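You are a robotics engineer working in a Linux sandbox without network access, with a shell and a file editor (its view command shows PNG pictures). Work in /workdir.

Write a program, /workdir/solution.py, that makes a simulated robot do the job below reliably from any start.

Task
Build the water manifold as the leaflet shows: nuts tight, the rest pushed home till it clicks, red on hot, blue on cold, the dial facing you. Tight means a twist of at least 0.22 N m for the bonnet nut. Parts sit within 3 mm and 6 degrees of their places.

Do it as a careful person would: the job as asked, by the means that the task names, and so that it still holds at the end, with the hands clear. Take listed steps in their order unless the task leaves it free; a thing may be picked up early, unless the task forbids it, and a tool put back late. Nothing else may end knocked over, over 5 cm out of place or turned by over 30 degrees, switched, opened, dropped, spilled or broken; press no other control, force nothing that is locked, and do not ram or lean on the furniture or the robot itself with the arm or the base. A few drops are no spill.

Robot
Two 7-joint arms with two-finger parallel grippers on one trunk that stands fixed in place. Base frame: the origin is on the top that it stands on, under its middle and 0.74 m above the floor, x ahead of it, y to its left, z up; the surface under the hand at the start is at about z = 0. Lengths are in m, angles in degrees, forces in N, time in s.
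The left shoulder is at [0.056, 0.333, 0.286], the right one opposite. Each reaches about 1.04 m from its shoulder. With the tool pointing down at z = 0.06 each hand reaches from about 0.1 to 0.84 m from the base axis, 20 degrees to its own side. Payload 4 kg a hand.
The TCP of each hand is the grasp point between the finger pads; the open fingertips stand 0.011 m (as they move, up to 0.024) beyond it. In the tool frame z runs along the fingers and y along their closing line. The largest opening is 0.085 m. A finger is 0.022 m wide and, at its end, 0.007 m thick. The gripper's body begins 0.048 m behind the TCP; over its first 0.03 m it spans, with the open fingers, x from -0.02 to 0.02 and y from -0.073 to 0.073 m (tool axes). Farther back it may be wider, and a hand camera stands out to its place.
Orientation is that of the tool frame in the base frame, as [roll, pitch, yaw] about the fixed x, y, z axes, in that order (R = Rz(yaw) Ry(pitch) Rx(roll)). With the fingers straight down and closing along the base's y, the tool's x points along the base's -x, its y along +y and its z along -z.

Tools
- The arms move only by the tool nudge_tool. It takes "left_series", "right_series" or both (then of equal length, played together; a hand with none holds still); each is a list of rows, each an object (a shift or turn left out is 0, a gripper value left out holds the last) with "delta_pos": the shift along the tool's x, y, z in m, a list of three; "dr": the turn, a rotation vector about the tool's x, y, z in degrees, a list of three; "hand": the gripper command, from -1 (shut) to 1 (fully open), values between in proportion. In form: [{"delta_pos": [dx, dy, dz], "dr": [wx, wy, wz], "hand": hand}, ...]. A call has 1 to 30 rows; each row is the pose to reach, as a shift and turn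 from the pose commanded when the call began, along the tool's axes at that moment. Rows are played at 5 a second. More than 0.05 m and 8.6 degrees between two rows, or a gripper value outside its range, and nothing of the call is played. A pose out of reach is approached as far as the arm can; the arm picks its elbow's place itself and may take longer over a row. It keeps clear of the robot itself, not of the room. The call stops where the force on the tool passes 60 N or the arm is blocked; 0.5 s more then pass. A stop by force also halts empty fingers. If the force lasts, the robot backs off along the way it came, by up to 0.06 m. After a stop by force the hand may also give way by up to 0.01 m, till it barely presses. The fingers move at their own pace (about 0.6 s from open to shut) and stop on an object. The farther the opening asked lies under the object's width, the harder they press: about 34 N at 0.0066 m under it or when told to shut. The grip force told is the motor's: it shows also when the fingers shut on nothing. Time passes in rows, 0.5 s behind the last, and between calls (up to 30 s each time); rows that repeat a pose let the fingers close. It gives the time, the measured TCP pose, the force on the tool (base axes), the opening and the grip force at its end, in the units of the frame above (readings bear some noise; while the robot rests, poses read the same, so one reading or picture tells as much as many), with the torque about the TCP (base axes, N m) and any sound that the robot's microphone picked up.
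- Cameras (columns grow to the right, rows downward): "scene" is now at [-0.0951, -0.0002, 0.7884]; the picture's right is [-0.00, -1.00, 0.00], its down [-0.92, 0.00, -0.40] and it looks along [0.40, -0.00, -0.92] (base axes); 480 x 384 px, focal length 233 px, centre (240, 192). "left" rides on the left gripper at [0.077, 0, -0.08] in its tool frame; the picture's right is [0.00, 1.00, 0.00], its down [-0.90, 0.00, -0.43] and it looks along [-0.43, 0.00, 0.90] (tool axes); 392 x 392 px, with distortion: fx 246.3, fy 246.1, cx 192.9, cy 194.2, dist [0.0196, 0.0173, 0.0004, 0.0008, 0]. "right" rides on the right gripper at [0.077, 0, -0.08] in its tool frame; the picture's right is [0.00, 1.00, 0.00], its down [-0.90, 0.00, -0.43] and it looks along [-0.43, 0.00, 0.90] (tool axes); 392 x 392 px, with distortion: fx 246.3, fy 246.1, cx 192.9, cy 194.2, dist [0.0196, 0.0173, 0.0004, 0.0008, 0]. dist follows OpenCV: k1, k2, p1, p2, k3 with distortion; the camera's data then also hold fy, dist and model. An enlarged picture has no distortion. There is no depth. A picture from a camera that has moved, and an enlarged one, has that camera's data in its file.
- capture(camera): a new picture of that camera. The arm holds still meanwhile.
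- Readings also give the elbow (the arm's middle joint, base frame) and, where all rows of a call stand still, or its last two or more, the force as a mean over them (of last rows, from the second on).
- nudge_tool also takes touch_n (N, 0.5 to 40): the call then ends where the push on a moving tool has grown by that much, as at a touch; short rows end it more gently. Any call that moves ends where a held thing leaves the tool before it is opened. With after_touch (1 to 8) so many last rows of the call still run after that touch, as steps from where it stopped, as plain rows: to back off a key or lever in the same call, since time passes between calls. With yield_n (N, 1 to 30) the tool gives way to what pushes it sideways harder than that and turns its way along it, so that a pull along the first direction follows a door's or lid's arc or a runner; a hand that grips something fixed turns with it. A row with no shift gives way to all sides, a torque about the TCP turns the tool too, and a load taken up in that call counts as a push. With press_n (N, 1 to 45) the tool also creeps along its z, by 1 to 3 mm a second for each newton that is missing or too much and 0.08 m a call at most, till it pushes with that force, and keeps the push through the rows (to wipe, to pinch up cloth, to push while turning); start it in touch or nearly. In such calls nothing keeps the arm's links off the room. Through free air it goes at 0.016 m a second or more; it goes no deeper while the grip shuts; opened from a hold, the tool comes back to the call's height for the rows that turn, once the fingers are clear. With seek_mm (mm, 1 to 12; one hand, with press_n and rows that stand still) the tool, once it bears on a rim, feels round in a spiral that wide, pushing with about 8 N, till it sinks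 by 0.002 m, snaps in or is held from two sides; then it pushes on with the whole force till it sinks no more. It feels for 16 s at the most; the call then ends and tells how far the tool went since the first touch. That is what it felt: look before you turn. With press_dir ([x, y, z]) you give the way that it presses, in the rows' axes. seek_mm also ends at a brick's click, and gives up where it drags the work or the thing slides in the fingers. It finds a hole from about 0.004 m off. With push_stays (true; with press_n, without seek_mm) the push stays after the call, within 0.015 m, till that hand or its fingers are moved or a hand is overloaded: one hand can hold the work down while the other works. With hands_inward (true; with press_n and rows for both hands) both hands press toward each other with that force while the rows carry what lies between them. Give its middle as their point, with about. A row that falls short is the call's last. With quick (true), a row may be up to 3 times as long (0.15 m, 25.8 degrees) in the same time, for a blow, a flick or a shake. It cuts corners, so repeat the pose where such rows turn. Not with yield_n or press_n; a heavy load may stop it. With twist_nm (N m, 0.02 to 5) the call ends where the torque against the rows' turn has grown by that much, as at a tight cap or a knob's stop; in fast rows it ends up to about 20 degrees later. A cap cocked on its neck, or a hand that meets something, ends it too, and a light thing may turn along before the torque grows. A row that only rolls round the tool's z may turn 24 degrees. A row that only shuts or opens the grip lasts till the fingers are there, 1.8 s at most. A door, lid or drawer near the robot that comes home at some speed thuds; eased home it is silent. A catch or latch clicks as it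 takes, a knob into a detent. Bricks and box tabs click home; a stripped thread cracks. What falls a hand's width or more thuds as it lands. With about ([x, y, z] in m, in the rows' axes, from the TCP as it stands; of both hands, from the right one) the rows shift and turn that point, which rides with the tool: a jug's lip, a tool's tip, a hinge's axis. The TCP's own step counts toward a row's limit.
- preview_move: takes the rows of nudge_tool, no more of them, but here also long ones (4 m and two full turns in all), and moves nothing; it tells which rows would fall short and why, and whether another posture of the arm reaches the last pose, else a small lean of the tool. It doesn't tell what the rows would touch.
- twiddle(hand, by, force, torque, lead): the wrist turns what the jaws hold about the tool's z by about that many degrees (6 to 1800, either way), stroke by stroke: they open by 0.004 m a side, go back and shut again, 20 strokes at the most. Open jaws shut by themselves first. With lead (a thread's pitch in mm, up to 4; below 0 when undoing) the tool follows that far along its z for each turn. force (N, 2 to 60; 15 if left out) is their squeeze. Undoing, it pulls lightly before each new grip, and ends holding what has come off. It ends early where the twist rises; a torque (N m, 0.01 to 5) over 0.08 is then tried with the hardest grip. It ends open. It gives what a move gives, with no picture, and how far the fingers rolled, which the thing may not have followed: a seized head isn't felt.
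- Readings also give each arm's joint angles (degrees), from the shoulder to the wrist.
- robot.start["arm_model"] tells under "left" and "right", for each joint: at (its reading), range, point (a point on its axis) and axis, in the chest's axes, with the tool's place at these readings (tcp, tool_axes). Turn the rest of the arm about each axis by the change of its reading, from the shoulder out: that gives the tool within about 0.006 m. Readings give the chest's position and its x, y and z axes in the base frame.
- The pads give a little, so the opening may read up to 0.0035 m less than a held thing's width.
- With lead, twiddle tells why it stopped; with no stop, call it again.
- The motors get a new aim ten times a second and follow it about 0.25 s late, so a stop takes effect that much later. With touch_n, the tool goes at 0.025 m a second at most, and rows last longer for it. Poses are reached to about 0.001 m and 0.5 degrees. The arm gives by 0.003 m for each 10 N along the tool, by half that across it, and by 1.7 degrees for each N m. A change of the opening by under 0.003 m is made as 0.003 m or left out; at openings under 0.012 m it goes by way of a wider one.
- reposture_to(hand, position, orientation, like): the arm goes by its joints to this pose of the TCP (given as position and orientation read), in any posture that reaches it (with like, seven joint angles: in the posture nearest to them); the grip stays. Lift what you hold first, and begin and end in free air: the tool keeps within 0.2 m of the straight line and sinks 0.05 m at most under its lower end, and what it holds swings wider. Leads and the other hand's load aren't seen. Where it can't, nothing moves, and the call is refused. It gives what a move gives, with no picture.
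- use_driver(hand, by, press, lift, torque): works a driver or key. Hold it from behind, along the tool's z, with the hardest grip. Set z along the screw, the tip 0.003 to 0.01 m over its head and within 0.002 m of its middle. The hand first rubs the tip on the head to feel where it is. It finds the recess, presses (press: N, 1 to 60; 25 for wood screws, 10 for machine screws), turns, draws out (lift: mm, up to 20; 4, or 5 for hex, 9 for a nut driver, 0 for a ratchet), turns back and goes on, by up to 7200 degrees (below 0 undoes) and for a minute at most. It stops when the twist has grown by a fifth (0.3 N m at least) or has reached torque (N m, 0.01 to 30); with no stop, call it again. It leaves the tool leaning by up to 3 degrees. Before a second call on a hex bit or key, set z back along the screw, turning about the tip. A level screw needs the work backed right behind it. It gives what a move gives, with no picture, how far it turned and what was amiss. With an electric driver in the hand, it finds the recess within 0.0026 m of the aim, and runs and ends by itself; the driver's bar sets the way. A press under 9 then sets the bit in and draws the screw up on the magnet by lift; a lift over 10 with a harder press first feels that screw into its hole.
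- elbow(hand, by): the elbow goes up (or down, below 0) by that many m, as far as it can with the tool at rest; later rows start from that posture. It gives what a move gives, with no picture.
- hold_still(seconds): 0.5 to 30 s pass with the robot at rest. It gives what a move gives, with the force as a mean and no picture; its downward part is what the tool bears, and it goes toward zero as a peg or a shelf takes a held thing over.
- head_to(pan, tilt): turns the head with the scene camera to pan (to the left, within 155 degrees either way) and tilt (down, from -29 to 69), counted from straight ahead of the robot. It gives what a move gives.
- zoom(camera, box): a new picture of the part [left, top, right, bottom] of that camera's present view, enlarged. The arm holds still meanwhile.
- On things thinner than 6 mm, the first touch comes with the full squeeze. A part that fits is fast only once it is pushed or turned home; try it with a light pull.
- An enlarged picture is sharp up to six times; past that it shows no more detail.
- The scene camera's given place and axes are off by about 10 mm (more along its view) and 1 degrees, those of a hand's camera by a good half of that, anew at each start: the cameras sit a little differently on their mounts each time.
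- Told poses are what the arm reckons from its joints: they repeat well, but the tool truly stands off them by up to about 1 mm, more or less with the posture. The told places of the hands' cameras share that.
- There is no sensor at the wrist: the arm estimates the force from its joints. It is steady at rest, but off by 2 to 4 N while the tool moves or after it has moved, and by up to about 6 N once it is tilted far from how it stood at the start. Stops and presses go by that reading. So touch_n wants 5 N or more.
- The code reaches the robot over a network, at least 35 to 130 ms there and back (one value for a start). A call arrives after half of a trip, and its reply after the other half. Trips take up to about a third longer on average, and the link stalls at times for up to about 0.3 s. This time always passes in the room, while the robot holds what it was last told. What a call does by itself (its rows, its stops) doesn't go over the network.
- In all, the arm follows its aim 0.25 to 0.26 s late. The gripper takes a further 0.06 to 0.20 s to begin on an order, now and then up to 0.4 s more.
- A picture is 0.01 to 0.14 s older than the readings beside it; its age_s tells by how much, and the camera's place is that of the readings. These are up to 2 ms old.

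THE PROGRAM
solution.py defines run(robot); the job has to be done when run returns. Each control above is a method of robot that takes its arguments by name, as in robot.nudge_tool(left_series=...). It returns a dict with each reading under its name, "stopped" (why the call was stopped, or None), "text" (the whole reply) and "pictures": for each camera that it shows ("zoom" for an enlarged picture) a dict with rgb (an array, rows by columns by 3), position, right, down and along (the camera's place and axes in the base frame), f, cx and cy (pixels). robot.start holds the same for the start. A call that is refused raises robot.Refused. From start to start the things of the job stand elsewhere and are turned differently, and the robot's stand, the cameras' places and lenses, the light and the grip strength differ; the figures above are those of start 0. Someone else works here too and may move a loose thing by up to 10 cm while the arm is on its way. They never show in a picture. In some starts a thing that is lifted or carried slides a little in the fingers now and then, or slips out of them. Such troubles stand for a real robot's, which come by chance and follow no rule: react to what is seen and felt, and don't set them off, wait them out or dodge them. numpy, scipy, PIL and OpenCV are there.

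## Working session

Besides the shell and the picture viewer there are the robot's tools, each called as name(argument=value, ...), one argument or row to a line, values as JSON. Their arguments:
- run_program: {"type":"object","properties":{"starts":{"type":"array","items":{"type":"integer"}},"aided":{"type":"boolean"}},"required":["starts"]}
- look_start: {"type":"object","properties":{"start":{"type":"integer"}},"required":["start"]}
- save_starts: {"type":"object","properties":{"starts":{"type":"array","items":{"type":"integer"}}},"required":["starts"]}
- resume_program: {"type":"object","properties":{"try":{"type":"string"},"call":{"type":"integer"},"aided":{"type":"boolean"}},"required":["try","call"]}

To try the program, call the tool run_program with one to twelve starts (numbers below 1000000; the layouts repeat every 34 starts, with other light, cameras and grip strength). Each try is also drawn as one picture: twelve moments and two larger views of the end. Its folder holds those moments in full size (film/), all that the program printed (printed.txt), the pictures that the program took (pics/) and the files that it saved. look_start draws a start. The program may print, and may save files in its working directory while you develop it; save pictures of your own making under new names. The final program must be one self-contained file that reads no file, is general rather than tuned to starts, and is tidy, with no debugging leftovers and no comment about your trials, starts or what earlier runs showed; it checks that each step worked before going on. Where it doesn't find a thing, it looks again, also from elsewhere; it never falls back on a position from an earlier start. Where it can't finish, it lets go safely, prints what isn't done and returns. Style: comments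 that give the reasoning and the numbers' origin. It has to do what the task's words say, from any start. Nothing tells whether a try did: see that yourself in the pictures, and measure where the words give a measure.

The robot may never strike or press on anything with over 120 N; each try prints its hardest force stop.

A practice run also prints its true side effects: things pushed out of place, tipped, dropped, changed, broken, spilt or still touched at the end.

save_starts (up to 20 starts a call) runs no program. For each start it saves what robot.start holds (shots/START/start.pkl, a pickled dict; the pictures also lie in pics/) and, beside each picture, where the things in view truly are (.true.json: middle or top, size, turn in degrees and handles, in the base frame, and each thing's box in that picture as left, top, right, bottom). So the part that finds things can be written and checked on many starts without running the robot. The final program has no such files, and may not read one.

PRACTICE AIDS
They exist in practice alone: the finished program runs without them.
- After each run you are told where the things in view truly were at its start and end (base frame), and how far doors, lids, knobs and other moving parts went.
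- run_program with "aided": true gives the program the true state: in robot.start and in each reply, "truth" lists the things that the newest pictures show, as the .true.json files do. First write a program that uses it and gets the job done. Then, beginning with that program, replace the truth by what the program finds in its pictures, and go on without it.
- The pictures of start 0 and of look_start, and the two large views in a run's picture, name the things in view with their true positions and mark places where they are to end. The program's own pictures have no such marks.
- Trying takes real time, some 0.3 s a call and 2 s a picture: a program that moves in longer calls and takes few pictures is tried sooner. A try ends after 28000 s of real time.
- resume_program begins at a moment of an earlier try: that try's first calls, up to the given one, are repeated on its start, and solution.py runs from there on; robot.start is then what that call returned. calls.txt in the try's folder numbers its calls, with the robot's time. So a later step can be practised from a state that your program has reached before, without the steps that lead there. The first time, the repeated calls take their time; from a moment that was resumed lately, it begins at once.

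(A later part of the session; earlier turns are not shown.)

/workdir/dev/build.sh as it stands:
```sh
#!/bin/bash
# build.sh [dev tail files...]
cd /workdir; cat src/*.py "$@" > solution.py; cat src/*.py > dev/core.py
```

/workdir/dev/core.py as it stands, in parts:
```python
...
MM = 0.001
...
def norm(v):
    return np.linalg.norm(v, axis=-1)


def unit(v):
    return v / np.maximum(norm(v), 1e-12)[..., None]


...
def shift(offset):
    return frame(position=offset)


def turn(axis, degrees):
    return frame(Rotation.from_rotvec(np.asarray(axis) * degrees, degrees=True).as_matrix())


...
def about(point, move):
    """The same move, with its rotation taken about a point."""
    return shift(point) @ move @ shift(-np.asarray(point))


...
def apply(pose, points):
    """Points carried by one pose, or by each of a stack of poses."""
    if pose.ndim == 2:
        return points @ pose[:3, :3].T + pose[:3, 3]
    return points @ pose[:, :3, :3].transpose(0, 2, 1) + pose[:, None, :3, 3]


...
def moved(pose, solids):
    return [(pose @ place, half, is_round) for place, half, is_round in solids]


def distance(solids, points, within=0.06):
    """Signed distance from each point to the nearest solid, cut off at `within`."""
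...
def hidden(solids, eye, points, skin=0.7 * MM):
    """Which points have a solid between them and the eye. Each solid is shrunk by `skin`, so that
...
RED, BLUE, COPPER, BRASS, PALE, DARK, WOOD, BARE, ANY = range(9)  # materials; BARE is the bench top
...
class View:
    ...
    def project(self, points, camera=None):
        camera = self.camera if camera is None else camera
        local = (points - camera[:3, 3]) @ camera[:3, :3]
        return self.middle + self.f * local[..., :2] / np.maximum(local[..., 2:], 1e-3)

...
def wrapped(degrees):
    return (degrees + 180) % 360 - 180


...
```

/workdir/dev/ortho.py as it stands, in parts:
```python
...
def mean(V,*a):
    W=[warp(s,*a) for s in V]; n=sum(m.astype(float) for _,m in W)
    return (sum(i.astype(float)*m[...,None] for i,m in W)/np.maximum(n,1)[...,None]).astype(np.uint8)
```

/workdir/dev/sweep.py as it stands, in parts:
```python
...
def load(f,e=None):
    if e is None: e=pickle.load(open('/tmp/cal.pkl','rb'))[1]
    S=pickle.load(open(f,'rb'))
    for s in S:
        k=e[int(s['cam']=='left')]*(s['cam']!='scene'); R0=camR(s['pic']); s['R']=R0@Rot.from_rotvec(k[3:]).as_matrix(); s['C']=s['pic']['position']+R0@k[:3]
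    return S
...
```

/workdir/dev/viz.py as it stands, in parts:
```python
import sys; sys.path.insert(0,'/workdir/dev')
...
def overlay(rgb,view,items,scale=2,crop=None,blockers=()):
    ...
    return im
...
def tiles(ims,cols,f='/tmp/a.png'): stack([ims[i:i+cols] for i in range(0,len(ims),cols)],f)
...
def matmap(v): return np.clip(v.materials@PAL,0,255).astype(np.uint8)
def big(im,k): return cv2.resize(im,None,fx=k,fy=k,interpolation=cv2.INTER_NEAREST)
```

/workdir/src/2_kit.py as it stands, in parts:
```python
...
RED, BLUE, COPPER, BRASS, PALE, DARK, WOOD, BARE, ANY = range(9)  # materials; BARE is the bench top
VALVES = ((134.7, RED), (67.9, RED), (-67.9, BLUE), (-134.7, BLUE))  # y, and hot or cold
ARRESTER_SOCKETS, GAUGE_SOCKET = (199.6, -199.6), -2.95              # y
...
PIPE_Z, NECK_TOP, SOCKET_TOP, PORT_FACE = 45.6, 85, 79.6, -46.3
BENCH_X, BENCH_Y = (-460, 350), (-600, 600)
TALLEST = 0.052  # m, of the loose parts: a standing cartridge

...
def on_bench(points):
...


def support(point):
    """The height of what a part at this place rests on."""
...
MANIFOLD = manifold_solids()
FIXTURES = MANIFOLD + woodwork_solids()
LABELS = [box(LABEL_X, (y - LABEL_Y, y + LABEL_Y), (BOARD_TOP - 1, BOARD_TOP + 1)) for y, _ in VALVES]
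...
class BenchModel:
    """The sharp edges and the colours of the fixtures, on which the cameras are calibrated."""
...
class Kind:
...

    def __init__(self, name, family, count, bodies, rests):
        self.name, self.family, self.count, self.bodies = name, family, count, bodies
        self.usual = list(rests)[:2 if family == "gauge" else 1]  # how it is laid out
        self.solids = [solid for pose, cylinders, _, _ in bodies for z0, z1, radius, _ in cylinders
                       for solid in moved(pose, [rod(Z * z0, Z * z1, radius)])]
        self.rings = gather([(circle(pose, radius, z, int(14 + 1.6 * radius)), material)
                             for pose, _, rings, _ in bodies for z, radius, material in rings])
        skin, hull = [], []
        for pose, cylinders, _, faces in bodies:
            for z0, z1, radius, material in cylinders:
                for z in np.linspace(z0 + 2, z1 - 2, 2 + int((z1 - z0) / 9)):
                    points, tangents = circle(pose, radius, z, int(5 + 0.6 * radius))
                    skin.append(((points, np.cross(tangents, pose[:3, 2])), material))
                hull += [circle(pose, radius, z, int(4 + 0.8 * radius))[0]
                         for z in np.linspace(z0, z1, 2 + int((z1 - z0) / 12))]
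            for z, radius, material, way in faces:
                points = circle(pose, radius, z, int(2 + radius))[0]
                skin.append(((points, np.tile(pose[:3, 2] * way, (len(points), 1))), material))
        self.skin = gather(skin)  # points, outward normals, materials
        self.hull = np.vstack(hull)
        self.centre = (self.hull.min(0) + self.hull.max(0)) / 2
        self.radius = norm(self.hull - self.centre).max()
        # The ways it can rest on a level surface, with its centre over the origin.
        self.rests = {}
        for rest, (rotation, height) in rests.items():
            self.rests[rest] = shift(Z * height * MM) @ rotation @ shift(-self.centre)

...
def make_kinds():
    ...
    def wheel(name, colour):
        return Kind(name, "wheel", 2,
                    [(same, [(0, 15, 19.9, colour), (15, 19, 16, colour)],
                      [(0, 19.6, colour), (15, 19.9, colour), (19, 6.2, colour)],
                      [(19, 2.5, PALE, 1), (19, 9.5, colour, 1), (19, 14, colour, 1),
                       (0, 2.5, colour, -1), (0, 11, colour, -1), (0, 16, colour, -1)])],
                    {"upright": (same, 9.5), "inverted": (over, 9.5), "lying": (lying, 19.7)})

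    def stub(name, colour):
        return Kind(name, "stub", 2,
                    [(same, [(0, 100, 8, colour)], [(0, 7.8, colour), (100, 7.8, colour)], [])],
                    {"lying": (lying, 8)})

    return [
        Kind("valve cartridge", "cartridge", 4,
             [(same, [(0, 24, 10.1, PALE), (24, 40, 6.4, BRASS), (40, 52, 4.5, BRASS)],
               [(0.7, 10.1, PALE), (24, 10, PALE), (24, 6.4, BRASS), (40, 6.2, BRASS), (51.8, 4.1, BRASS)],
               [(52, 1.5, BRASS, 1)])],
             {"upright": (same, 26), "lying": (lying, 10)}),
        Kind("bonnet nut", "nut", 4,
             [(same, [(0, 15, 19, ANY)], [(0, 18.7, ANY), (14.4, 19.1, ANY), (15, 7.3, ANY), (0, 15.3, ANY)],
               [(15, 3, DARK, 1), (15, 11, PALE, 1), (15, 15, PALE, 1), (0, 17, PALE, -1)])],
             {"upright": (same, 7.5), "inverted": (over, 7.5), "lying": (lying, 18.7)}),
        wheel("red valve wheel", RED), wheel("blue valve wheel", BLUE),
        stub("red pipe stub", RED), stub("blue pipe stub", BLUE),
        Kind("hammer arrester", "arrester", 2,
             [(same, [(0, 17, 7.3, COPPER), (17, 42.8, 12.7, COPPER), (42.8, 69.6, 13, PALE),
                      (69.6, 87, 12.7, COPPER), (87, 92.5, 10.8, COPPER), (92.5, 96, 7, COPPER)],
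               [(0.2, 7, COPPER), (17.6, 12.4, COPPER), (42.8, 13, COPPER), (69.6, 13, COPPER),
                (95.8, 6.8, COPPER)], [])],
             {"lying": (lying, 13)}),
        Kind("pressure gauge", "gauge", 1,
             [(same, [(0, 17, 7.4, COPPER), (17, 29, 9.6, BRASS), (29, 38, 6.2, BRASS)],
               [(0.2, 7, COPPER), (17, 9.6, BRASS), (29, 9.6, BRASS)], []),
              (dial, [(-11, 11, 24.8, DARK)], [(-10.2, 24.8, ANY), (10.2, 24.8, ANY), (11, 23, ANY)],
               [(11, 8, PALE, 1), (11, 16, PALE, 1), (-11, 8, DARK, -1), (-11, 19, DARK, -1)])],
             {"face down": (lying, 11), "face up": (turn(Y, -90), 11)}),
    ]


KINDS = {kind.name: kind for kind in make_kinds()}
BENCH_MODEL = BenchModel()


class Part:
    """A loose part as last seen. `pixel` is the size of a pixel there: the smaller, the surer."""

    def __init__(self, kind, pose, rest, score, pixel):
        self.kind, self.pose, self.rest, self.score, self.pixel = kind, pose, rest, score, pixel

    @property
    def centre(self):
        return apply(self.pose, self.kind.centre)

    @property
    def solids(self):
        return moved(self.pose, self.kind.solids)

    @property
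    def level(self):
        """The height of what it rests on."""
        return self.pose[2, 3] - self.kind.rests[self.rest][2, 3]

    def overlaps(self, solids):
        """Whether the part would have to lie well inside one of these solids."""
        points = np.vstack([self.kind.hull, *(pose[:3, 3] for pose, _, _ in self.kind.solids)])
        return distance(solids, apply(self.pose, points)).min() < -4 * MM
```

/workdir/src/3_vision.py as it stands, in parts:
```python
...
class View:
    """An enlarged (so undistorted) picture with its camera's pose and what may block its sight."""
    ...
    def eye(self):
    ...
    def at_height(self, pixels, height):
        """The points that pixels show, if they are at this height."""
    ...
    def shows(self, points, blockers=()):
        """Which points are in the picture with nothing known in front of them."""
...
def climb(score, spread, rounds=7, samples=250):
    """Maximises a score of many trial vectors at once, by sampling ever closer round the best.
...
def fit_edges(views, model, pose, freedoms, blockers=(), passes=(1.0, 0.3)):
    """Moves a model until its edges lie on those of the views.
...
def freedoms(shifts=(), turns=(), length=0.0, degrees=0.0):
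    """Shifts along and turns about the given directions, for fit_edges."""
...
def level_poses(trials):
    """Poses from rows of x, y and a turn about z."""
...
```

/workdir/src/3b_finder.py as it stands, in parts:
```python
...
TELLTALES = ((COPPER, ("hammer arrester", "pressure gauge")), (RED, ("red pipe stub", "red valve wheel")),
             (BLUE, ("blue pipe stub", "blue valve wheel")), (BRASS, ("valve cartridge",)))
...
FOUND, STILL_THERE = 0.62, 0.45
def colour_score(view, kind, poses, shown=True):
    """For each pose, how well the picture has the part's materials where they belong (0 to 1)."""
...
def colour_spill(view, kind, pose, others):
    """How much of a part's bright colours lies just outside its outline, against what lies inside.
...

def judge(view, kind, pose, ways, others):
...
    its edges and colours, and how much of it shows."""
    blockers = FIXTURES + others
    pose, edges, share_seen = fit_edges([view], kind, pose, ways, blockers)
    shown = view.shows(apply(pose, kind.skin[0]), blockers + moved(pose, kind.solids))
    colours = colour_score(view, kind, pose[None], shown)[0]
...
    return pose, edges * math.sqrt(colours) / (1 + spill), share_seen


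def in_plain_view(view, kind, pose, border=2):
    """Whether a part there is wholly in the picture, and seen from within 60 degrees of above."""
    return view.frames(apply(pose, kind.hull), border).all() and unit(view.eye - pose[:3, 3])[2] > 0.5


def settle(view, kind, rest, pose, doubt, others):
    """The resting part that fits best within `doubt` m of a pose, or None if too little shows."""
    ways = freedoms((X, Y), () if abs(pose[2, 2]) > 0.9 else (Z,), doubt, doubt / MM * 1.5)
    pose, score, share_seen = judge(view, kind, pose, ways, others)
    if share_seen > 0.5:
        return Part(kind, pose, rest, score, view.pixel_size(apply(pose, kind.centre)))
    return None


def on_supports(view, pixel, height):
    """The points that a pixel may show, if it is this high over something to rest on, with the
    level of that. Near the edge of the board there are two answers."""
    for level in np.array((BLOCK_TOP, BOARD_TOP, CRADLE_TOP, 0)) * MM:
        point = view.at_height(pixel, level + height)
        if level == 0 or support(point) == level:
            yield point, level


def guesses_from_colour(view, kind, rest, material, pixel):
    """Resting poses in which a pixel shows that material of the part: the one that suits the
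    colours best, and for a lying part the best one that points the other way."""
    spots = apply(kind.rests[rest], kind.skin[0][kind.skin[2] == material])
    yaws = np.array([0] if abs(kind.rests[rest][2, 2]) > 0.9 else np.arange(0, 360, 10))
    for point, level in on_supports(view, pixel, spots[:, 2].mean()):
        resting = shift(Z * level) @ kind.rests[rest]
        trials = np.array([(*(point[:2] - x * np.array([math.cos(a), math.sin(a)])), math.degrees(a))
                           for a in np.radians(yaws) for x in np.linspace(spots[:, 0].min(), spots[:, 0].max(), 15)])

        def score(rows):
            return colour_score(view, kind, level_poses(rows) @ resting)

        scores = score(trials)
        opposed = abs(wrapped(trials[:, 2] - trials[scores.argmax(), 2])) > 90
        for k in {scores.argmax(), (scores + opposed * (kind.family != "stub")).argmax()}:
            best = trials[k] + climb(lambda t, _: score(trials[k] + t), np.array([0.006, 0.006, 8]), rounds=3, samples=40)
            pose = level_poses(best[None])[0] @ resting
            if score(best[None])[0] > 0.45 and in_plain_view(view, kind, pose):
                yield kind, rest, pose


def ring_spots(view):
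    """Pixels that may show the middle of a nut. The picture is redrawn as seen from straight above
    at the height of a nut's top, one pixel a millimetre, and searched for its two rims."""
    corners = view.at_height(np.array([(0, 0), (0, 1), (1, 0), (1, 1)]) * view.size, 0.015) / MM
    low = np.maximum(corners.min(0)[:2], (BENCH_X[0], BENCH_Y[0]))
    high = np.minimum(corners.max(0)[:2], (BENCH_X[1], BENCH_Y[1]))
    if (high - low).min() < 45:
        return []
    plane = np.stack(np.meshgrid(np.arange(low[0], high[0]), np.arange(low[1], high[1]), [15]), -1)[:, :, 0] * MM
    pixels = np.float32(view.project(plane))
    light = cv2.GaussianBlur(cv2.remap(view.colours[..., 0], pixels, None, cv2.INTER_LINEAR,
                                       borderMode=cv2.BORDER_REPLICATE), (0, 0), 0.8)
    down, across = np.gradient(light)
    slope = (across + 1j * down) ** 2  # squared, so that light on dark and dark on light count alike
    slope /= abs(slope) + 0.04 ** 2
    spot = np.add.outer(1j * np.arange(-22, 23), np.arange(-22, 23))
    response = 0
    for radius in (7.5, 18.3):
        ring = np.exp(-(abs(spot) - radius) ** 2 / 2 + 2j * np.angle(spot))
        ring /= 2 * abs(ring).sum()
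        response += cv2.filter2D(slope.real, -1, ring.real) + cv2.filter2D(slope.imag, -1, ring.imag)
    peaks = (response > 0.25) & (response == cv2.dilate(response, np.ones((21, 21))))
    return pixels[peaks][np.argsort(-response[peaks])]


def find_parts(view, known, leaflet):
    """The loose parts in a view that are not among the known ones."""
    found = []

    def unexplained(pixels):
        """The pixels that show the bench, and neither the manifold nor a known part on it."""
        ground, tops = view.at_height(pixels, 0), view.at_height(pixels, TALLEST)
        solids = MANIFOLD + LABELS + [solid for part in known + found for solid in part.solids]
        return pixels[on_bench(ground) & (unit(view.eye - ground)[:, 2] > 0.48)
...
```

```bash
cd /workdir && sleep 200; cat /tmp/eval.txt; pgrep -f evalfind | head -3
```

```text
survey time 3.98
  valve cartridge   hit  42 miss   0 score [0.65 0.81] err [0.8 1.8 3.6] false []
  bonnet nut        hit  43 miss   3 score [0.72 0.89] err [0.8 1.7 4.6] false []
  red valve wheel   hit  20 miss   1 score [0.77 0.88] err [0.6 1.6 2. ] false []
  blue valve wheel  hit  14 miss   1 score [0.81 0.87] err [1.1 1.4 2.9] false []
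  red pipe stub     hit  38 miss   0 score [0.91 0.93] err [0.7 1.2 1.5] false []
  blue pipe stub    hit  28 miss   0 score [0.84 0.88] err [0.9 1.2 2.1] false []
  hammer arrester   hit  19 miss   1 score [0.77 0.81] err [0.4 1.7 4.3] false [np.float64(0.78)]
  pressure gauge    hit   8 miss   1 score [0.74 0.8 ] err [0.3 0.9 1.3] false []
close time 2.0
  valve cartridge   hit  26 miss   8 score [0.63 0.77] err [0.7 1.5 3. ] false []
  bonnet nut        hit  34 miss   2 score [0.65 0.86] err [0.8 1.6 3.3] false []
  red valve wheel   hit  14 miss   2 score [0.76 0.83] err [0.9 1.4 1.6] false []
  blue valve wheel  hit  14 miss   3 score [0.7  0.81] err [1.  1.9 2.5] false []
  red pipe stub     hit  22 miss   2 score [0.68 0.85] err [1.  2.2 8.4] false [np.float64(0.67), np.float64(0.63)]
  blue pipe stub    hit  21 miss   5 score [0.65 0.81] err [0.9 2.  2.6] false [np.float64(0.64)]
  hammer arrester   hit  10 miss   5 score [0.68 0.76] err [1.1 1.6 2.9] false []
  pressure gauge    hit   0 miss   0 score [0. 0.] err [0. 0. 0.] false [np.float64(0.77)]
```

```bash
cd /workdir && python - <<'E'
p='src/2_kit.py'; s=open(p).read()
s=s.replace('''    def __init__(self, name, family, count, bodies, rests):
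        self.name, self.family, self.count, self.bodies = name, family, count, bodies
        self.usual = list(rests)[:2 if family == "gauge" else 1]  # how it is laid out
''','''    def __init__(self, name, count, bodies, rests):
        self.name, self.family, self.count, self.bodies = name, name.split()[-1], count, bodies
        self.round = len(bodies) == 1
        self.usual = list(rests)[:1 if self.round else 2]  # the first rests are the common ones
''')
for fam in ('"wheel", ','"stub", ','"cartridge", ','"nut", ','"arrester", ','"gauge", '):
    assert s.count(fam)==1,fam
    s=s.replace(fam,'')
s=s.replace('''{"lying": (lying, 13)}),''','''{"lying": (lying, 13), "upright": (same, 48)}),''')
s=s.replace('''{"face down": (lying, 11), "face up": (turn(Y, -90), 11)}),''','''{"face down": (lying, 11), "face up": (turn(Y, -90), 11), "upright": (same, 43.4)}),''')
old=s[s.index('class Part:'):]
s=s.replace(old,'''class Part:
    """A part as last seen, and the view it was seen in. Its rest is one of its kind's, or LEANING."""

    def __init__(self, kind, pose, rest=LEANING, score=1.0, view=None):
        self.kind, self.pose, self.rest, self.score, self.view = kind, pose, rest, score, view

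    @property
    def centre(self):
        return apply(self.pose, self.kind.centre)

    @property
    def solids(self):
        return moved(self.pose, self.kind.solids)

    @property
    def level(self):
        """The height of what it rests on."""
        if self.rest == LEANING:
            return apply(self.pose, self.kind.hull)[:, 2].min()
        return self.pose[2, 3] - self.kind.rests[self.rest][2, 3]

    @property
    def pixel(self):
        """The size of a pixel where it was seen: the smaller, the surer its place."""
        return self.view.pixel_size(self.centre) if self.view else np.inf

    def overlaps(self, solids):
        """Whether the part would have to lie well inside one of these solids."""
        points = np.vstack([self.kind.hull, *(pose[:3, 3] for pose, _, _ in self.kind.solids)])
        return distance(solids, apply(self.pose, points)).min() < -4 * MM


class Slot:
    """Where a part belongs. Outward from there, at `entry` mm it can first meet its seat, and at
    `loose` mm it stops until it is screwed or pushed home."""

    def __init__(self, name, position, entry, loose, rotation=np.eye(4)):
        self.kind, self.entry, self.loose = KINDS[name], entry * MM, loose * MM
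        self.pose = shift(np.array(position) * MM) @ rotation
        self.out = self.pose[:3, 2]
        # A round part may go in at any turn about its axis.
        self.poses = np.array([self.pose @ turn(Z, a) for a in range(0, 360 if self.kind.round else 1, 15)])

    def __str__(self):
        return f"the {self.kind.name} at y = {self.pose[1, 3] / MM:.0f} mm"


def leaflet_steps():
    """The slots of each step of the leaflet, from the hot end to the cold."""
    shade = {RED: "red", BLUE: "blue"}
    return [[Slot("valve cartridge", (0, y, 62), 23, 0) for y, _ in VALVES],
            [Slot("bonnet nut", (0, y, 74.8), 39.2, 4.6) for y, _ in VALVES],
            [Slot(f"{shade[colour]} valve wheel", (0, y, 102), 12, 1) for y, colour in VALVES],
            [Slot(f"{shade[colour]} pipe stub", (-25.5, y, PIPE_Z), 20.8, 1.5, turn(Y, -90)) for y, colour in VALVES],
            [Slot("hammer arrester", (0, y, 63.6), 16, 1.5) for y in ARRESTER_SOCKETS],
            [Slot("pressure gauge", (0, GAUGE_SOCKET, 63.6), 16, 1.5, turn(Z, 180))]]


''')
s=s.replace('''BENCH_MODEL = BenchModel()
''','''BENCH_MODEL = BenchModel()
LEANING = "leaning"
''')
open(p,'w').write(s)

p='src/3b_finder.py'; s=open(p).read()
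old=s[s.index('def judge('):s.index('def in_plain_view')]
s=s.replace(old,'''def judge(views, kind, pose, ways, others):
    """Fits a part in the given ways, with other things' solids about. Returns its pose, a score from
    its edges and its colours in the first view, and how much of it shows."""
    view, blockers = views[0], FIXTURES + others
    pose, edges, share_seen = fit_edges(views, kind, pose, ways, blockers)
    shown = view.shows(apply(pose, kind.skin[0]), blockers + moved(pose, kind.solids))
    colours = colour_score(view, kind, pose[None], shown)[0]
    spill = colour_spill(view, kind, pose, MANIFOLD + LABELS + others)
    return pose, edges * math.sqrt(colours) / (1 + spill), share_seen


''')
old=s[s.index('def settle('):s.index('def on_supports')]
s=s.replace(old,'''def has_heading(kind, pose):
    """Whether turning a resting part about the upright makes any difference."""
    return not kind.round or abs(pose[2, 2]) < 0.9


def settle(views, guess, doubt, others):
    """The part that fits best within about `doubt` m of a guess, or None if too little of it shows."""
    kind, pose = guess.kind, guess.pose
    if guess.rest == LEANING:
        turns = pose[:3, :2 if kind.round else 3].T
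        ways = freedoms((X, Y), turns, doubt, doubt / MM * 2.5) + freedoms([Z], (), doubt / 2)
    else:
        ways = freedoms((X, Y), [Z] * has_heading(kind, pose), doubt, doubt / MM * 1.5)
    pose, score, share_seen = judge(views, kind, pose, ways, others)
    part = Part(kind, pose, guess.rest, score, views[0])
    # Parts that have fallen over, lean, or lie on the woodwork are rare, and need better proof.
    part.score *= 0.92 ** ((part.rest not in kind.usual) + (part.rest == LEANING) + (part.level > 0.012))
    return part if share_seen > 0.5 else None


''')
old=s[s.index('def guesses_from_colour'):s.index('def ring_spots')]
s=s.replace(old,'''def resting_guesses(view, kind, rest, material, pixel):
    """Resting parts that would show that material at a pixel: the one that suits the colours best,
    and for a lying part the best one that points the other way."""
    spots = apply(kind.rests[rest], kind.skin[0][kind.skin[2] == material])
    yaws = np.arange(0, 360 if has_heading(kind, kind.rests[rest]) else 1, 10)
    for point, level in on_supports(view, pixel, spots[:, 2].mean()):
        resting = shift(Z * level) @ kind.rests[rest]
        trials = np.array([(*(point[:2] - x * np.array([math.cos(a), math.sin(a)])), math.degrees(a))
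                           for a in np.radians(yaws) for x in np.linspace(spots[:, 0].min(), spots[:, 0].max(), 15)])

        def score(rows):
            return colour_score(view, kind, level_poses(rows) @ resting)

        scores = score(trials)
        opposed = abs(wrapped(trials[:, 2] - trials[scores.argmax(), 2])) > 90
        for k in {scores.argmax(), (scores + opposed * (kind.family != "stub")).argmax()}:
            best = trials[k] + climb(lambda t, _: score(trials[k] + t), np.array([0.006, 0.006, 8]), rounds=3, samples=40)
            if score(best[None])[0] > 0.45:
                yield Part(kind, level_poses(best[None])[0] @ resting, rest)


def leaning_guesses(view, kind, material, pixel):
    """The same for parts that lean in any way, with their lowest point on a support. The colours
    leave much open, so the best of several unlike guesses are all given."""
    chance = np.random.default_rng(0)
    turns = Rotation.random(4000, random_state=0).as_matrix()
    anchors = chance.choice(kind.skin[0][kind.skin[2] == material][:, 2:], len(turns)) * Z

    def posed(turns, anchors, pixels, level):
        offsets = (turns @ anchors[..., None])[..., 0]
        heights = level + offsets[:, 2:] - (turns[:, 2] @ kind.hull.T).min(1, keepdims=True)
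        poses = np.tile(np.eye(4), (len(turns), 1, 1))
        poses[:, :3, :3], poses[:, :3, 3] = turns, view.at_height(pixels, heights) - offsets
        return poses

    for _, level in on_supports(view, pixel, 0.015):
        poses = posed(turns, anchors, pixel[None], level)
        scores = colour_score(view, kind, poses)
        for _ in range(8):
            k = scores.argmax()
            scores[norm(poses[:, :3, :3] - turns[k])[:, 2 if kind.round else 1:].max(1) < 0.6] = 0

            def varied(trials):
                turned = Rotation.from_rotvec(trials[:, 2:], degrees=True).as_matrix() @ turns[k]
                return posed(turned, anchors[k], pixel + trials[:, :2] / view.pixel_size(poses[k, :3, 3]), level)

            best = varied(climb(lambda t, _: colour_score(view, kind, varied(t)), np.array([0.004, 0.004, 8, 8, 8]),
                                rounds=4, samples=50)[None])
            if colour_score(view, kind, best)[0] > 0.55:
                yield Part(kind, best[0])


''')
old=s[s.index('def find_parts'):]
s=s.replace(old,'''def find_parts(view, known, leaflet, missing, thorough):
    """The loose parts in a view that are not among the known ones. Rare rests are tried only for
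    the kinds that are missing, and leaning only in a thorough search."""
    found = []

    def unexplained(pixels):
        """The pixels that show the bench, and neither the manifold nor a known part on it."""
        ground, tops = view.at_height(pixels, 0), view.at_height(pixels, CARTRIDGE_HEIGHT)
        solids = MANIFOLD + LABELS + [solid for part in known + found for solid in part.solids]
        return pixels[on_bench(ground) & (unit(view.eye - ground)[:, 2] > 0.48)
                      & ~hidden(solids, view.eye, ground, skin=-2.5 * MM) & ~hidden(leaflet, view.eye, tops)]

    def plausible(part):
        # The border shows that it isn't the end of something larger.
        supported = part.rest == LEANING or abs(support(part.centre) - part.level) < MM
        return (supported and part.score > FOUND and in_plain_view(view, part.kind, part.pose, 0.008 / part.pixel)
                and not part.overlaps(FIXTURES + leaflet))

    def accept(*rounds):
        """Takes the best of the guesses. Later rounds are spared once one fits beyond doubt."""
        others, parts = leaflet + [solid for part in known + found for solid in part.solids], []
        for guesses in rounds:
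            fits = [settle([view], g, 3 * MM, others) for g in guesses if in_plain_view(view, g.kind, g.pose)]
            parts += [part for part in fits if part and plausible(part)]
            if any(part.score > 0.75 for part in parts):
                break
        found.extend(sorted(parts, key=lambda part: -part.score)[:1])

    def rest_rounds(kinds):
        return ([(kind, rest) for kind in kinds for rest in kind.usual],
                [(kind, rest) for kind in kinds if kind in missing for rest in kind.rests if rest not in kind.usual])

    pixel_size = view.pixel_size(view.at_height(view.size / 2, 0))
    stride = max(1, int(2 * MM / pixel_size))
    for material, names in TELLTALES:
        kinds = [KINDS[name] for name in names]
        soft = cv2.GaussianBlur(view.materials[..., material], (0, 0), max(0.6, 2 * MM / pixel_size))[::stride, ::stride]
        pixels = np.argwhere(soft > 0.3)[np.argsort(-soft[soft > 0.3], kind="stable"), ::-1] * float(stride)
        for attempt in range(20):
            pixels = unexplained(pixels)
            if not len(pixels):
                break
            accept(*((guess for kind, rest in rests for guess in resting_guesses(view, kind, rest, material, pixels[0]))
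                     for rests in rest_rounds(kinds)),
                   (guess for kind in kinds if thorough and attempt < 4 and kind in missing
                    for guess in leaning_guesses(view, kind, material, pixels[0])))
            pixels = pixels[norm(pixels - pixels[0]) > 15 * MM / pixel_size]
    nut = KINDS["bonnet nut"]
    for pixel in ring_spots(view)[:16]:
        if len(unexplained(pixel[None])):
            flat = [Part(nut, shift((*point[:2], level)) @ nut.rests[rest], rest)
                    for point, level in on_supports(view, pixel, 0.015) for rest in ("upright", "inverted")]
            accept(flat[::2], flat[1::2] * (nut in missing),
                   [Part(nut, shift(Z * 0.004) @ guess.pose) for guess in flat if thorough and nut in missing])
    return found


''')
open(p,'w').write(s)
s=open('src/2_kit.py').read().replace("TALLEST = 0.052  # m, of the loose parts: a standing cartridge","CARTRIDGE_HEIGHT = 0.052  # m; no other part is laid out as tall"); open('src/2_kit.py','w').write(s)
E
dev/build.sh; cat > /tmp/lean.py <<'E'
import sys; sys.path.insert(0,"/workdir/dev")
from viz import *
ims=[]
for n,I in ((15,(1,10,13)),(16,(19,)),(12,(4,))):
  D=pickle.load(open(f'/workdir/data/{n}.pkl','rb'))
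  for i in I:
    d=D['views'][i]; v=View(d['pic'],d['camera'],d['cast'],d['blockers'])
    for th in (False,True):
        t=time.time(); F=find_parts(v,[],[],[KINDS['pressure gauge'],KINDS['valve cartridge']],th)
        print(n,i,th,round(time.time()-t,1),[(p.kind.family,p.rest,round(p.score,2),p.centre.round(3),p.pose[:3,2].round(2),p.pose[:3,0].round(2)) for p in F if p.kind.family in('gauge','cartridge')])
    ims.append(overlay(d['pic']['rgb'],v,[(p.kind,p.pose) for p in F],1.5,blockers=FIXTURES))
tiles(ims,3)
E
python /tmp/lean.py
```

```text
Traceback (most recent call last):
  File "/tmp/lean.py", line 9, in <module>
    t=time.time(); F=find_parts(v,[],[],[KINDS['pressure gauge'],KINDS['valve cartridge']],th)
                     ~~~~~~~~~~^^^^^^^^^^^^^^^^^^^^^^^^^^^^^^^^^^^^^^^^^^^^^^^^^^^^^^^^^^^^^^^
  File "/workdir/dev/core.py", line 901, in find_parts
    accept(*((guess for kind, rest in rests for guess in resting_guesses(view, kind, rest, material, pixels[0]))
    ~~~~~~^^^^^^^^^^^^^^^^^^^^^^^^^^^^^^^^^^^^^^^^^^^^^^^^^^^^^^^^^^^^^^^^^^^^^^^^^^^^^^^^^^^^^^^^^^^^^^^^^^^^^^
  File "/workdir/dev/core.py", line 881, in accept
    fits = [settle([view], g, 3 * MM, others) for g in guesses if in_plain_view(view, g.kind, g.pose)]
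            ~~~~~~^^^^^^^^^^^^^^^^^^^^^^^^^^^
  File "/workdir/dev/core.py", line 765, in settle
    ways = freedoms((X, Y), [Z] * has_heading(kind, pose), doubt, doubt / MM * 1.5)
                            ~~~~^~~~~~~~~~~~~~~~~~~~~~~~~
TypeError: can't multiply sequence by non-int of type 'numpy.bool'
```

View /tmp/a.png

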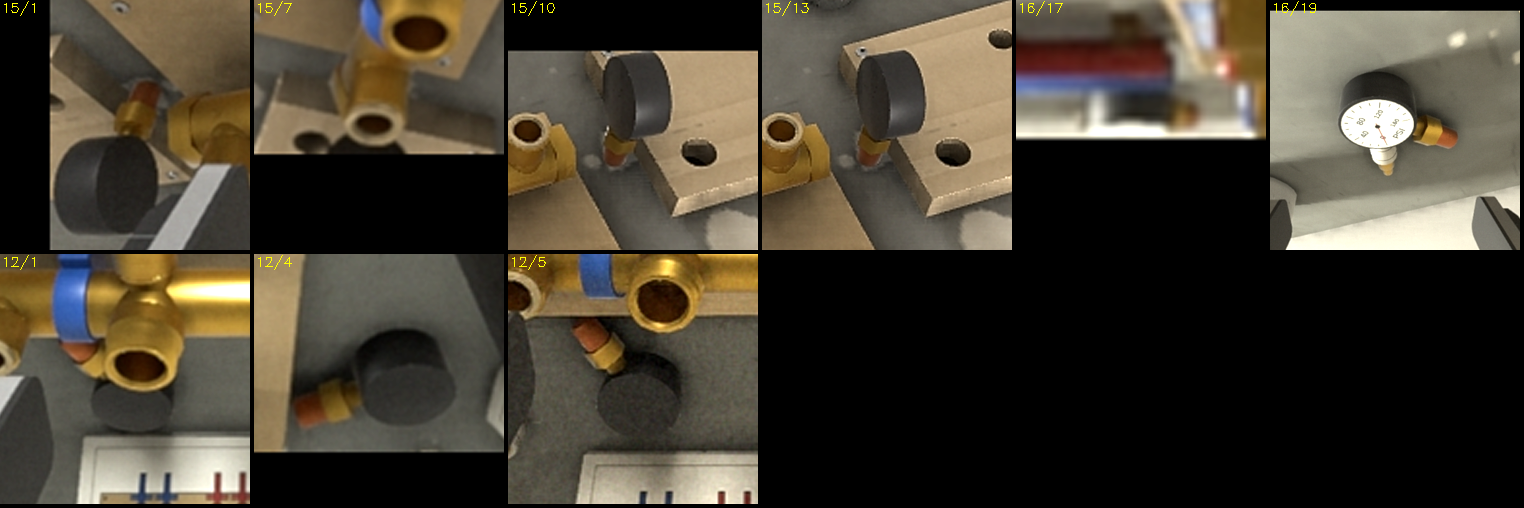

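```bash
cd /workdir && sed -i 's/\[Z\] \* has_heading(kind, pose), doubt/[Z] if has_heading(kind, pose) else [], doubt/' src/3b_finder.py && dev/build.sh && python /tmp/lean.py
```

```text
15 1 False 3.7 [('cartridge', 'upright', np.float64(0.72), array([0.099, 0.04 , 0.026]), array([0., 0., 1.]), array([ 0.99, -0.11,  0.  ]))]
15 1 True 8.7 [('cartridge', 'upright', np.float64(0.72), array([0.099, 0.04 , 0.026]), array([0., 0., 1.]), array([ 0.99, -0.11,  0.  ]))]
15 10 False 4.1 []
15 10 True 9.5 [('cartridge', 'leaning', np.float64(0.69), array([ 0.005, -0.271,  0.025]), array([-0.36,  0.47,  0.81]), array([ 0.79, -0.31,  0.53]))]
15 13 False 4.8 []
15 13 True 9.0 [('cartridge', 'leaning', np.float64(0.67), array([ 0.003, -0.27 ,  0.027]), array([-0.37,  0.46,  0.81]), array([-0.88, -0.45, -0.15]))]
16 19 False 0.6 [('gauge', 'face up', np.float64(0.77), array([-0.119, -0.449,  0.011]), array([-0.52,  0.85,  0.  ]), array([ 0., -0.,  1.]))]
16 19 True 0.5 [('gauge', 'face up', np.float64(0.77), array([-0.119, -0.449,  0.011]), array([-0.52,  0.85,  0.  ]), array([ 0., -0.,  1.]))]
12 4 False 2.7 [('gauge', 'face down', np.float64(0.8), array([ 0.095, -0.176,  0.011]), array([0.89, 0.46, 0.  ]), array([ 0.,  0., -1.]))]
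12 4 True 3.5 [('gauge', 'face down', np.float64(0.8), array([ 0.095, -0.176,  0.011]), array([0.89, 0.46, 0.  ]), array([ 0.,  0., -1.]))]
```

View /tmp/a.png

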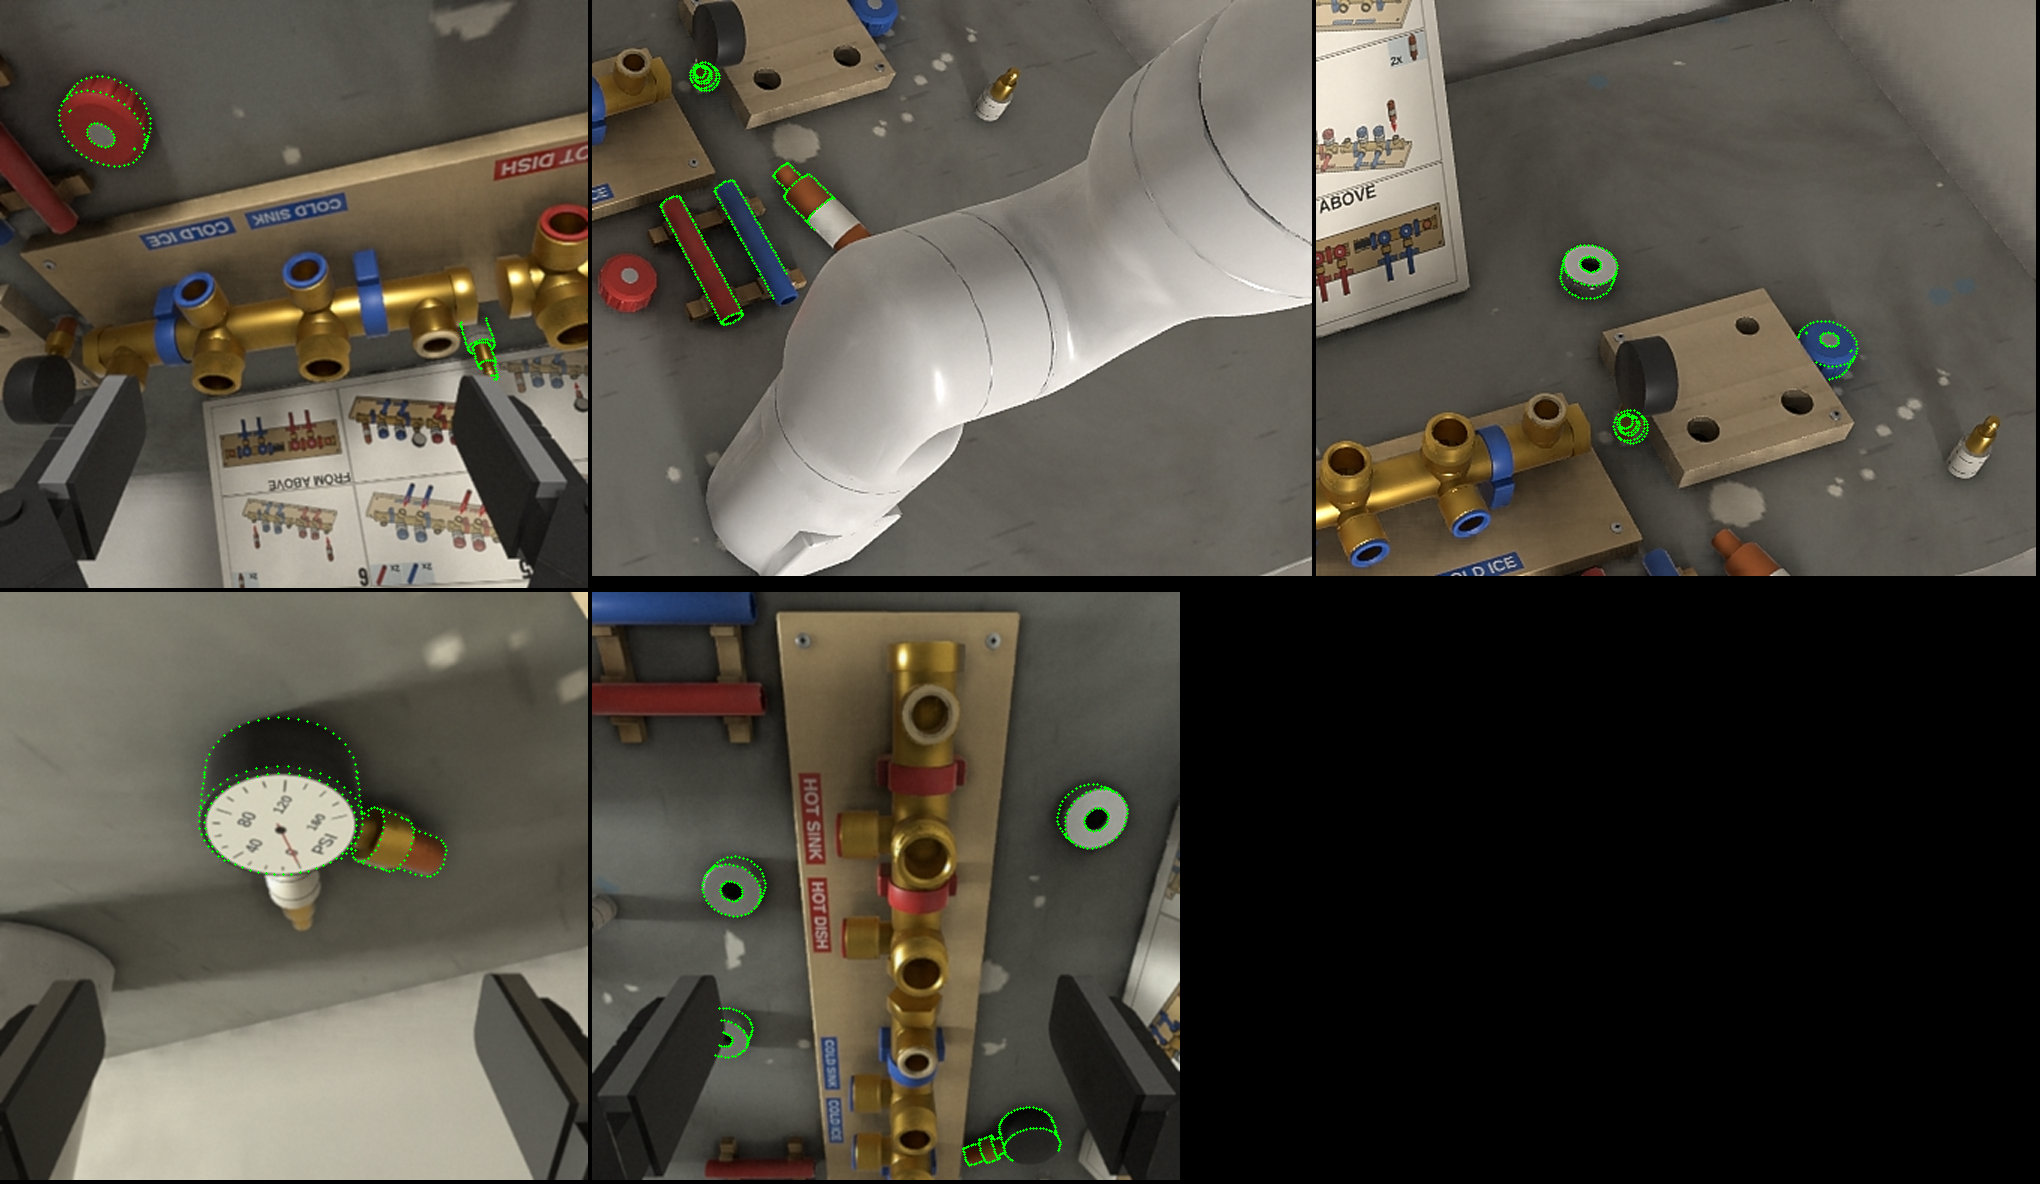

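```bash
cd /workdir && cat > /tmp/lean2.py <<'E'
import sys; sys.path.insert(0,"/workdir/dev")
from viz import *
import core
D=pickle.load(open(f'/workdir/data/15.pkl','rb'))
V={i:View(d['pic'],d['camera'],d['cast'],d['blockers']) for i,d in enumerate(D['views']) if i in (1,10,13)}
g=KINDS['pressure gauge']; best=[]
for yaw in range(0,360,30):
    p=settle([V[13],V[1]],Part(g,shift((0.018,-0.283,0))@turn(Z,yaw)),0.006,[])
    if p: best.append(p)
p=max(best,key=lambda p:p.score); print(p.score,p.pose.round(3),p.level,p.overlaps(FIXTURES))
ims=[]
for i in (13,1):
    v=V[i]; u=v.project(p.centre); im=overlay(D['views'][i]['pic']['rgb'],v,[(g,p.pose)],3,blockers=FIXTURES); c=(u*3).astype(int)
    ims.append(np.pad(im,((150,150),(150,150),(0,0)))[c[1]:c[1]+300,c[0]:c[0]+300])
    m=big(matmap(v),3); ims.append(np.pad(m,((150,150),(150,150),(0,0)))[c[1]:c[1]+300,c[0]:c[0]+300])
tiles(ims,4)
s=core.settle
def S(*a):
    q=s(*a)
    if q and (q.kind.family=='gauge' or q.centre[1]<-0.43): print(q.kind.family,q.rest,round(q.score,2),q.centre.round(3),q.pose[:3,2].round(2),q.pose[:3,0].round(2))
    return q
core.settle=S
core.find_parts(V[13],[],[],[g],True)
E
python /tmp/lean2.py
```

```text
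0.6504582236289979 [[-0.14   0.99  -0.018  0.015]
 [-0.99  -0.139  0.022 -0.28 ]
 [ 0.019  0.021  1.    -0.001]
 [ 0.     0.     0.     1.   ]] -0.0012684296677672846 False
gauge upright 0.14 [-0.098 -0.303  0.043] [0. 0. 1.] [0.21 0.98 0.  ]
gauge upright 0.11 [-0.086 -0.301  0.043] [0. 0. 1.] [-1.   -0.01  0.  ]
gauge leaning 0.11 [-0.072 -0.302  0.026] [ 0.87 -0.12  0.48] [-0.35  0.54  0.77]
gauge face down 0.13 [-0.062 -0.277  0.011] [0.85 0.52 0.  ] [ 0.  0. -1.]
gauge upright 0.15 [-0.098 -0.302  0.043] [0. 0. 1.] [0.2  0.98 0.  ]
gauge face down 0.14 [-0.062 -0.277  0.011] [0.86 0.52 0.  ] [ 0.  0. -1.]
gauge upright 0.13 [-0.088 -0.3    0.043] [0. 0. 1.] [-0.78  0.63  0.  ]
gauge leaning 0.07 [-0.064 -0.28   0.034] [0.77 0.38 0.52] [-0.58  0.05  0.81]
gauge leaning 0.11 [-0.058 -0.287  0.026] [0.93 0.2  0.3 ] [-0.12 -0.62  0.78]
gauge leaning 0.13 [-0.075 -0.298  0.032] [ 0.84 -0.04  0.55] [-0.49  0.41  0.77]
gauge face down 0.24 [ 0.026 -0.288  0.011] [ 0.81 -0.58  0.  ] [ 0. -0. -1.]
gauge face up 0.3 [ 0.032 -0.293  0.011] [ 0.84 -0.55  0.  ] [-0.  0.  1.]
gauge upright 0.29 [ 0.016 -0.273  0.043] [0. 0. 1.] [ 0.95 -0.31  0.  ]
gauge upright 0.44 [ 0.014 -0.279  0.043] [0. 0. 1.] [-0.62 -0.78  0.  ]
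gauge leaning 0.25 [-0.015 -0.256  0.034] [-0.54  0.45  0.71] [-0.84 -0.22 -0.49]
gauge leaning 0.29 [-0.016 -0.261  0.036] [-0.54  0.29  0.79] [0.84 0.23 0.49]
gauge leaning 0.24 [-0.025 -0.254  0.043] [ 0.22 -0.33 -0.92] [0.97 0.14 0.18]
gauge leaning 0.32 [-0.009 -0.259  0.032] [-0.62  0.48  0.62] [-0.77 -0.25 -0.58]
gauge leaning 0.36 [ 0.001 -0.261  0.039] [-0.48  0.42  0.77] [-0.57 -0.82  0.09]
gauge leaning 0.09 [-0.027 -0.25   0.041] [ 0.22 -0.41 -0.88] [ 0.89 -0.27  0.36]
gauge leaning 0.33 [-0.017 -0.254  0.037] [-0.55  0.42  0.72] [0.83 0.23 0.51]
gauge leaning 0.28 [-0.011 -0.257  0.033] [-0.45  0.3   0.84] [ 0.49 -0.7   0.51]
gauge upright 0.13 [-0.094 -0.297  0.043] [0. 0. 1.] [-0.13  0.99  0.  ]
gauge upright 0.11 [-0.086 -0.3    0.043] [0. 0. 1.] [-0.94  0.33  0.  ]
gauge upright 0.15 [-0.099 -0.302  0.043] [0. 0. 1.] [0.22 0.97 0.  ]
gauge upright 0.14 [-0.098 -0.303  0.043] [0. 0. 1.] [0.23 0.97 0.  ]
wheel upright 0.88 [ 0.03  -0.436  0.01 ] [0. 0. 1.] [1.   0.07 0.  ]
```

View /tmp/a.png

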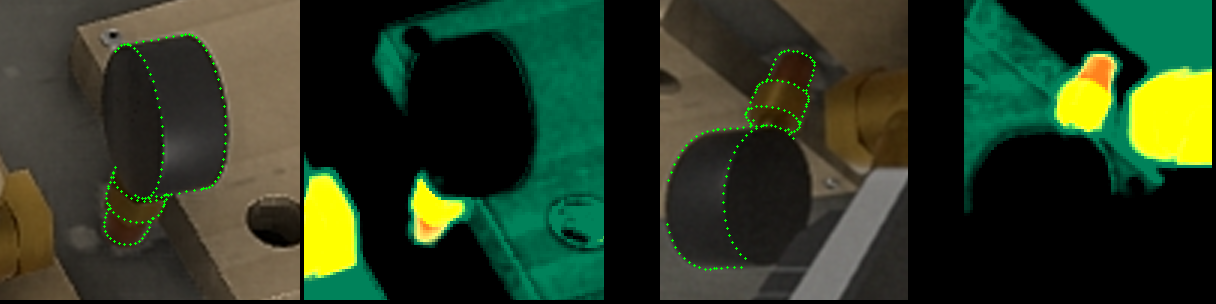

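```bash
cd /workdir && cat > /tmp/lean3.py <<'E'
import sys; sys.path.insert(0,"/workdir/dev")
from viz import *
import core
D=pickle.load(open(f'/workdir/data/15.pkl','rb'))
d=D['views'][10]; v=View(d['pic'],d['camera'],d['cast'],d['blockers'])
r=core.resting_guesses
def R(view,kind,rest,m,px):
    G=list(r(view,kind,rest,m,px))
    if m==BRASS: print(px,view.at_height(px,0.04).round(3),[g.centre.round(3) for g in G])
    return G
core.resting_guesses=R
core.find_parts(v,[],[],[],False)
print([t['centre'] for t in D['truth'] if 'cart' in t['name']],D['bench'][0][:3,3])
E
python /tmp/lean3.py
```

```text
[271.  60.] [-0.089 -0.466  0.04 ] [array([-0.083, -0.479,  0.026])]
[74. 49.] [-0.003 -0.263  0.04 ] []
[278.  49.] [-0.078 -0.482  0.04 ] [array([-0.083, -0.478,  0.026])]
[[0.452, 0.335, 0.026], [0.241, 0.175, 0.026], [0.474, -0.115, 0.026], [0.293, -0.634, 0.026]] [ 0.3744 -0.1535  0.0003]
```

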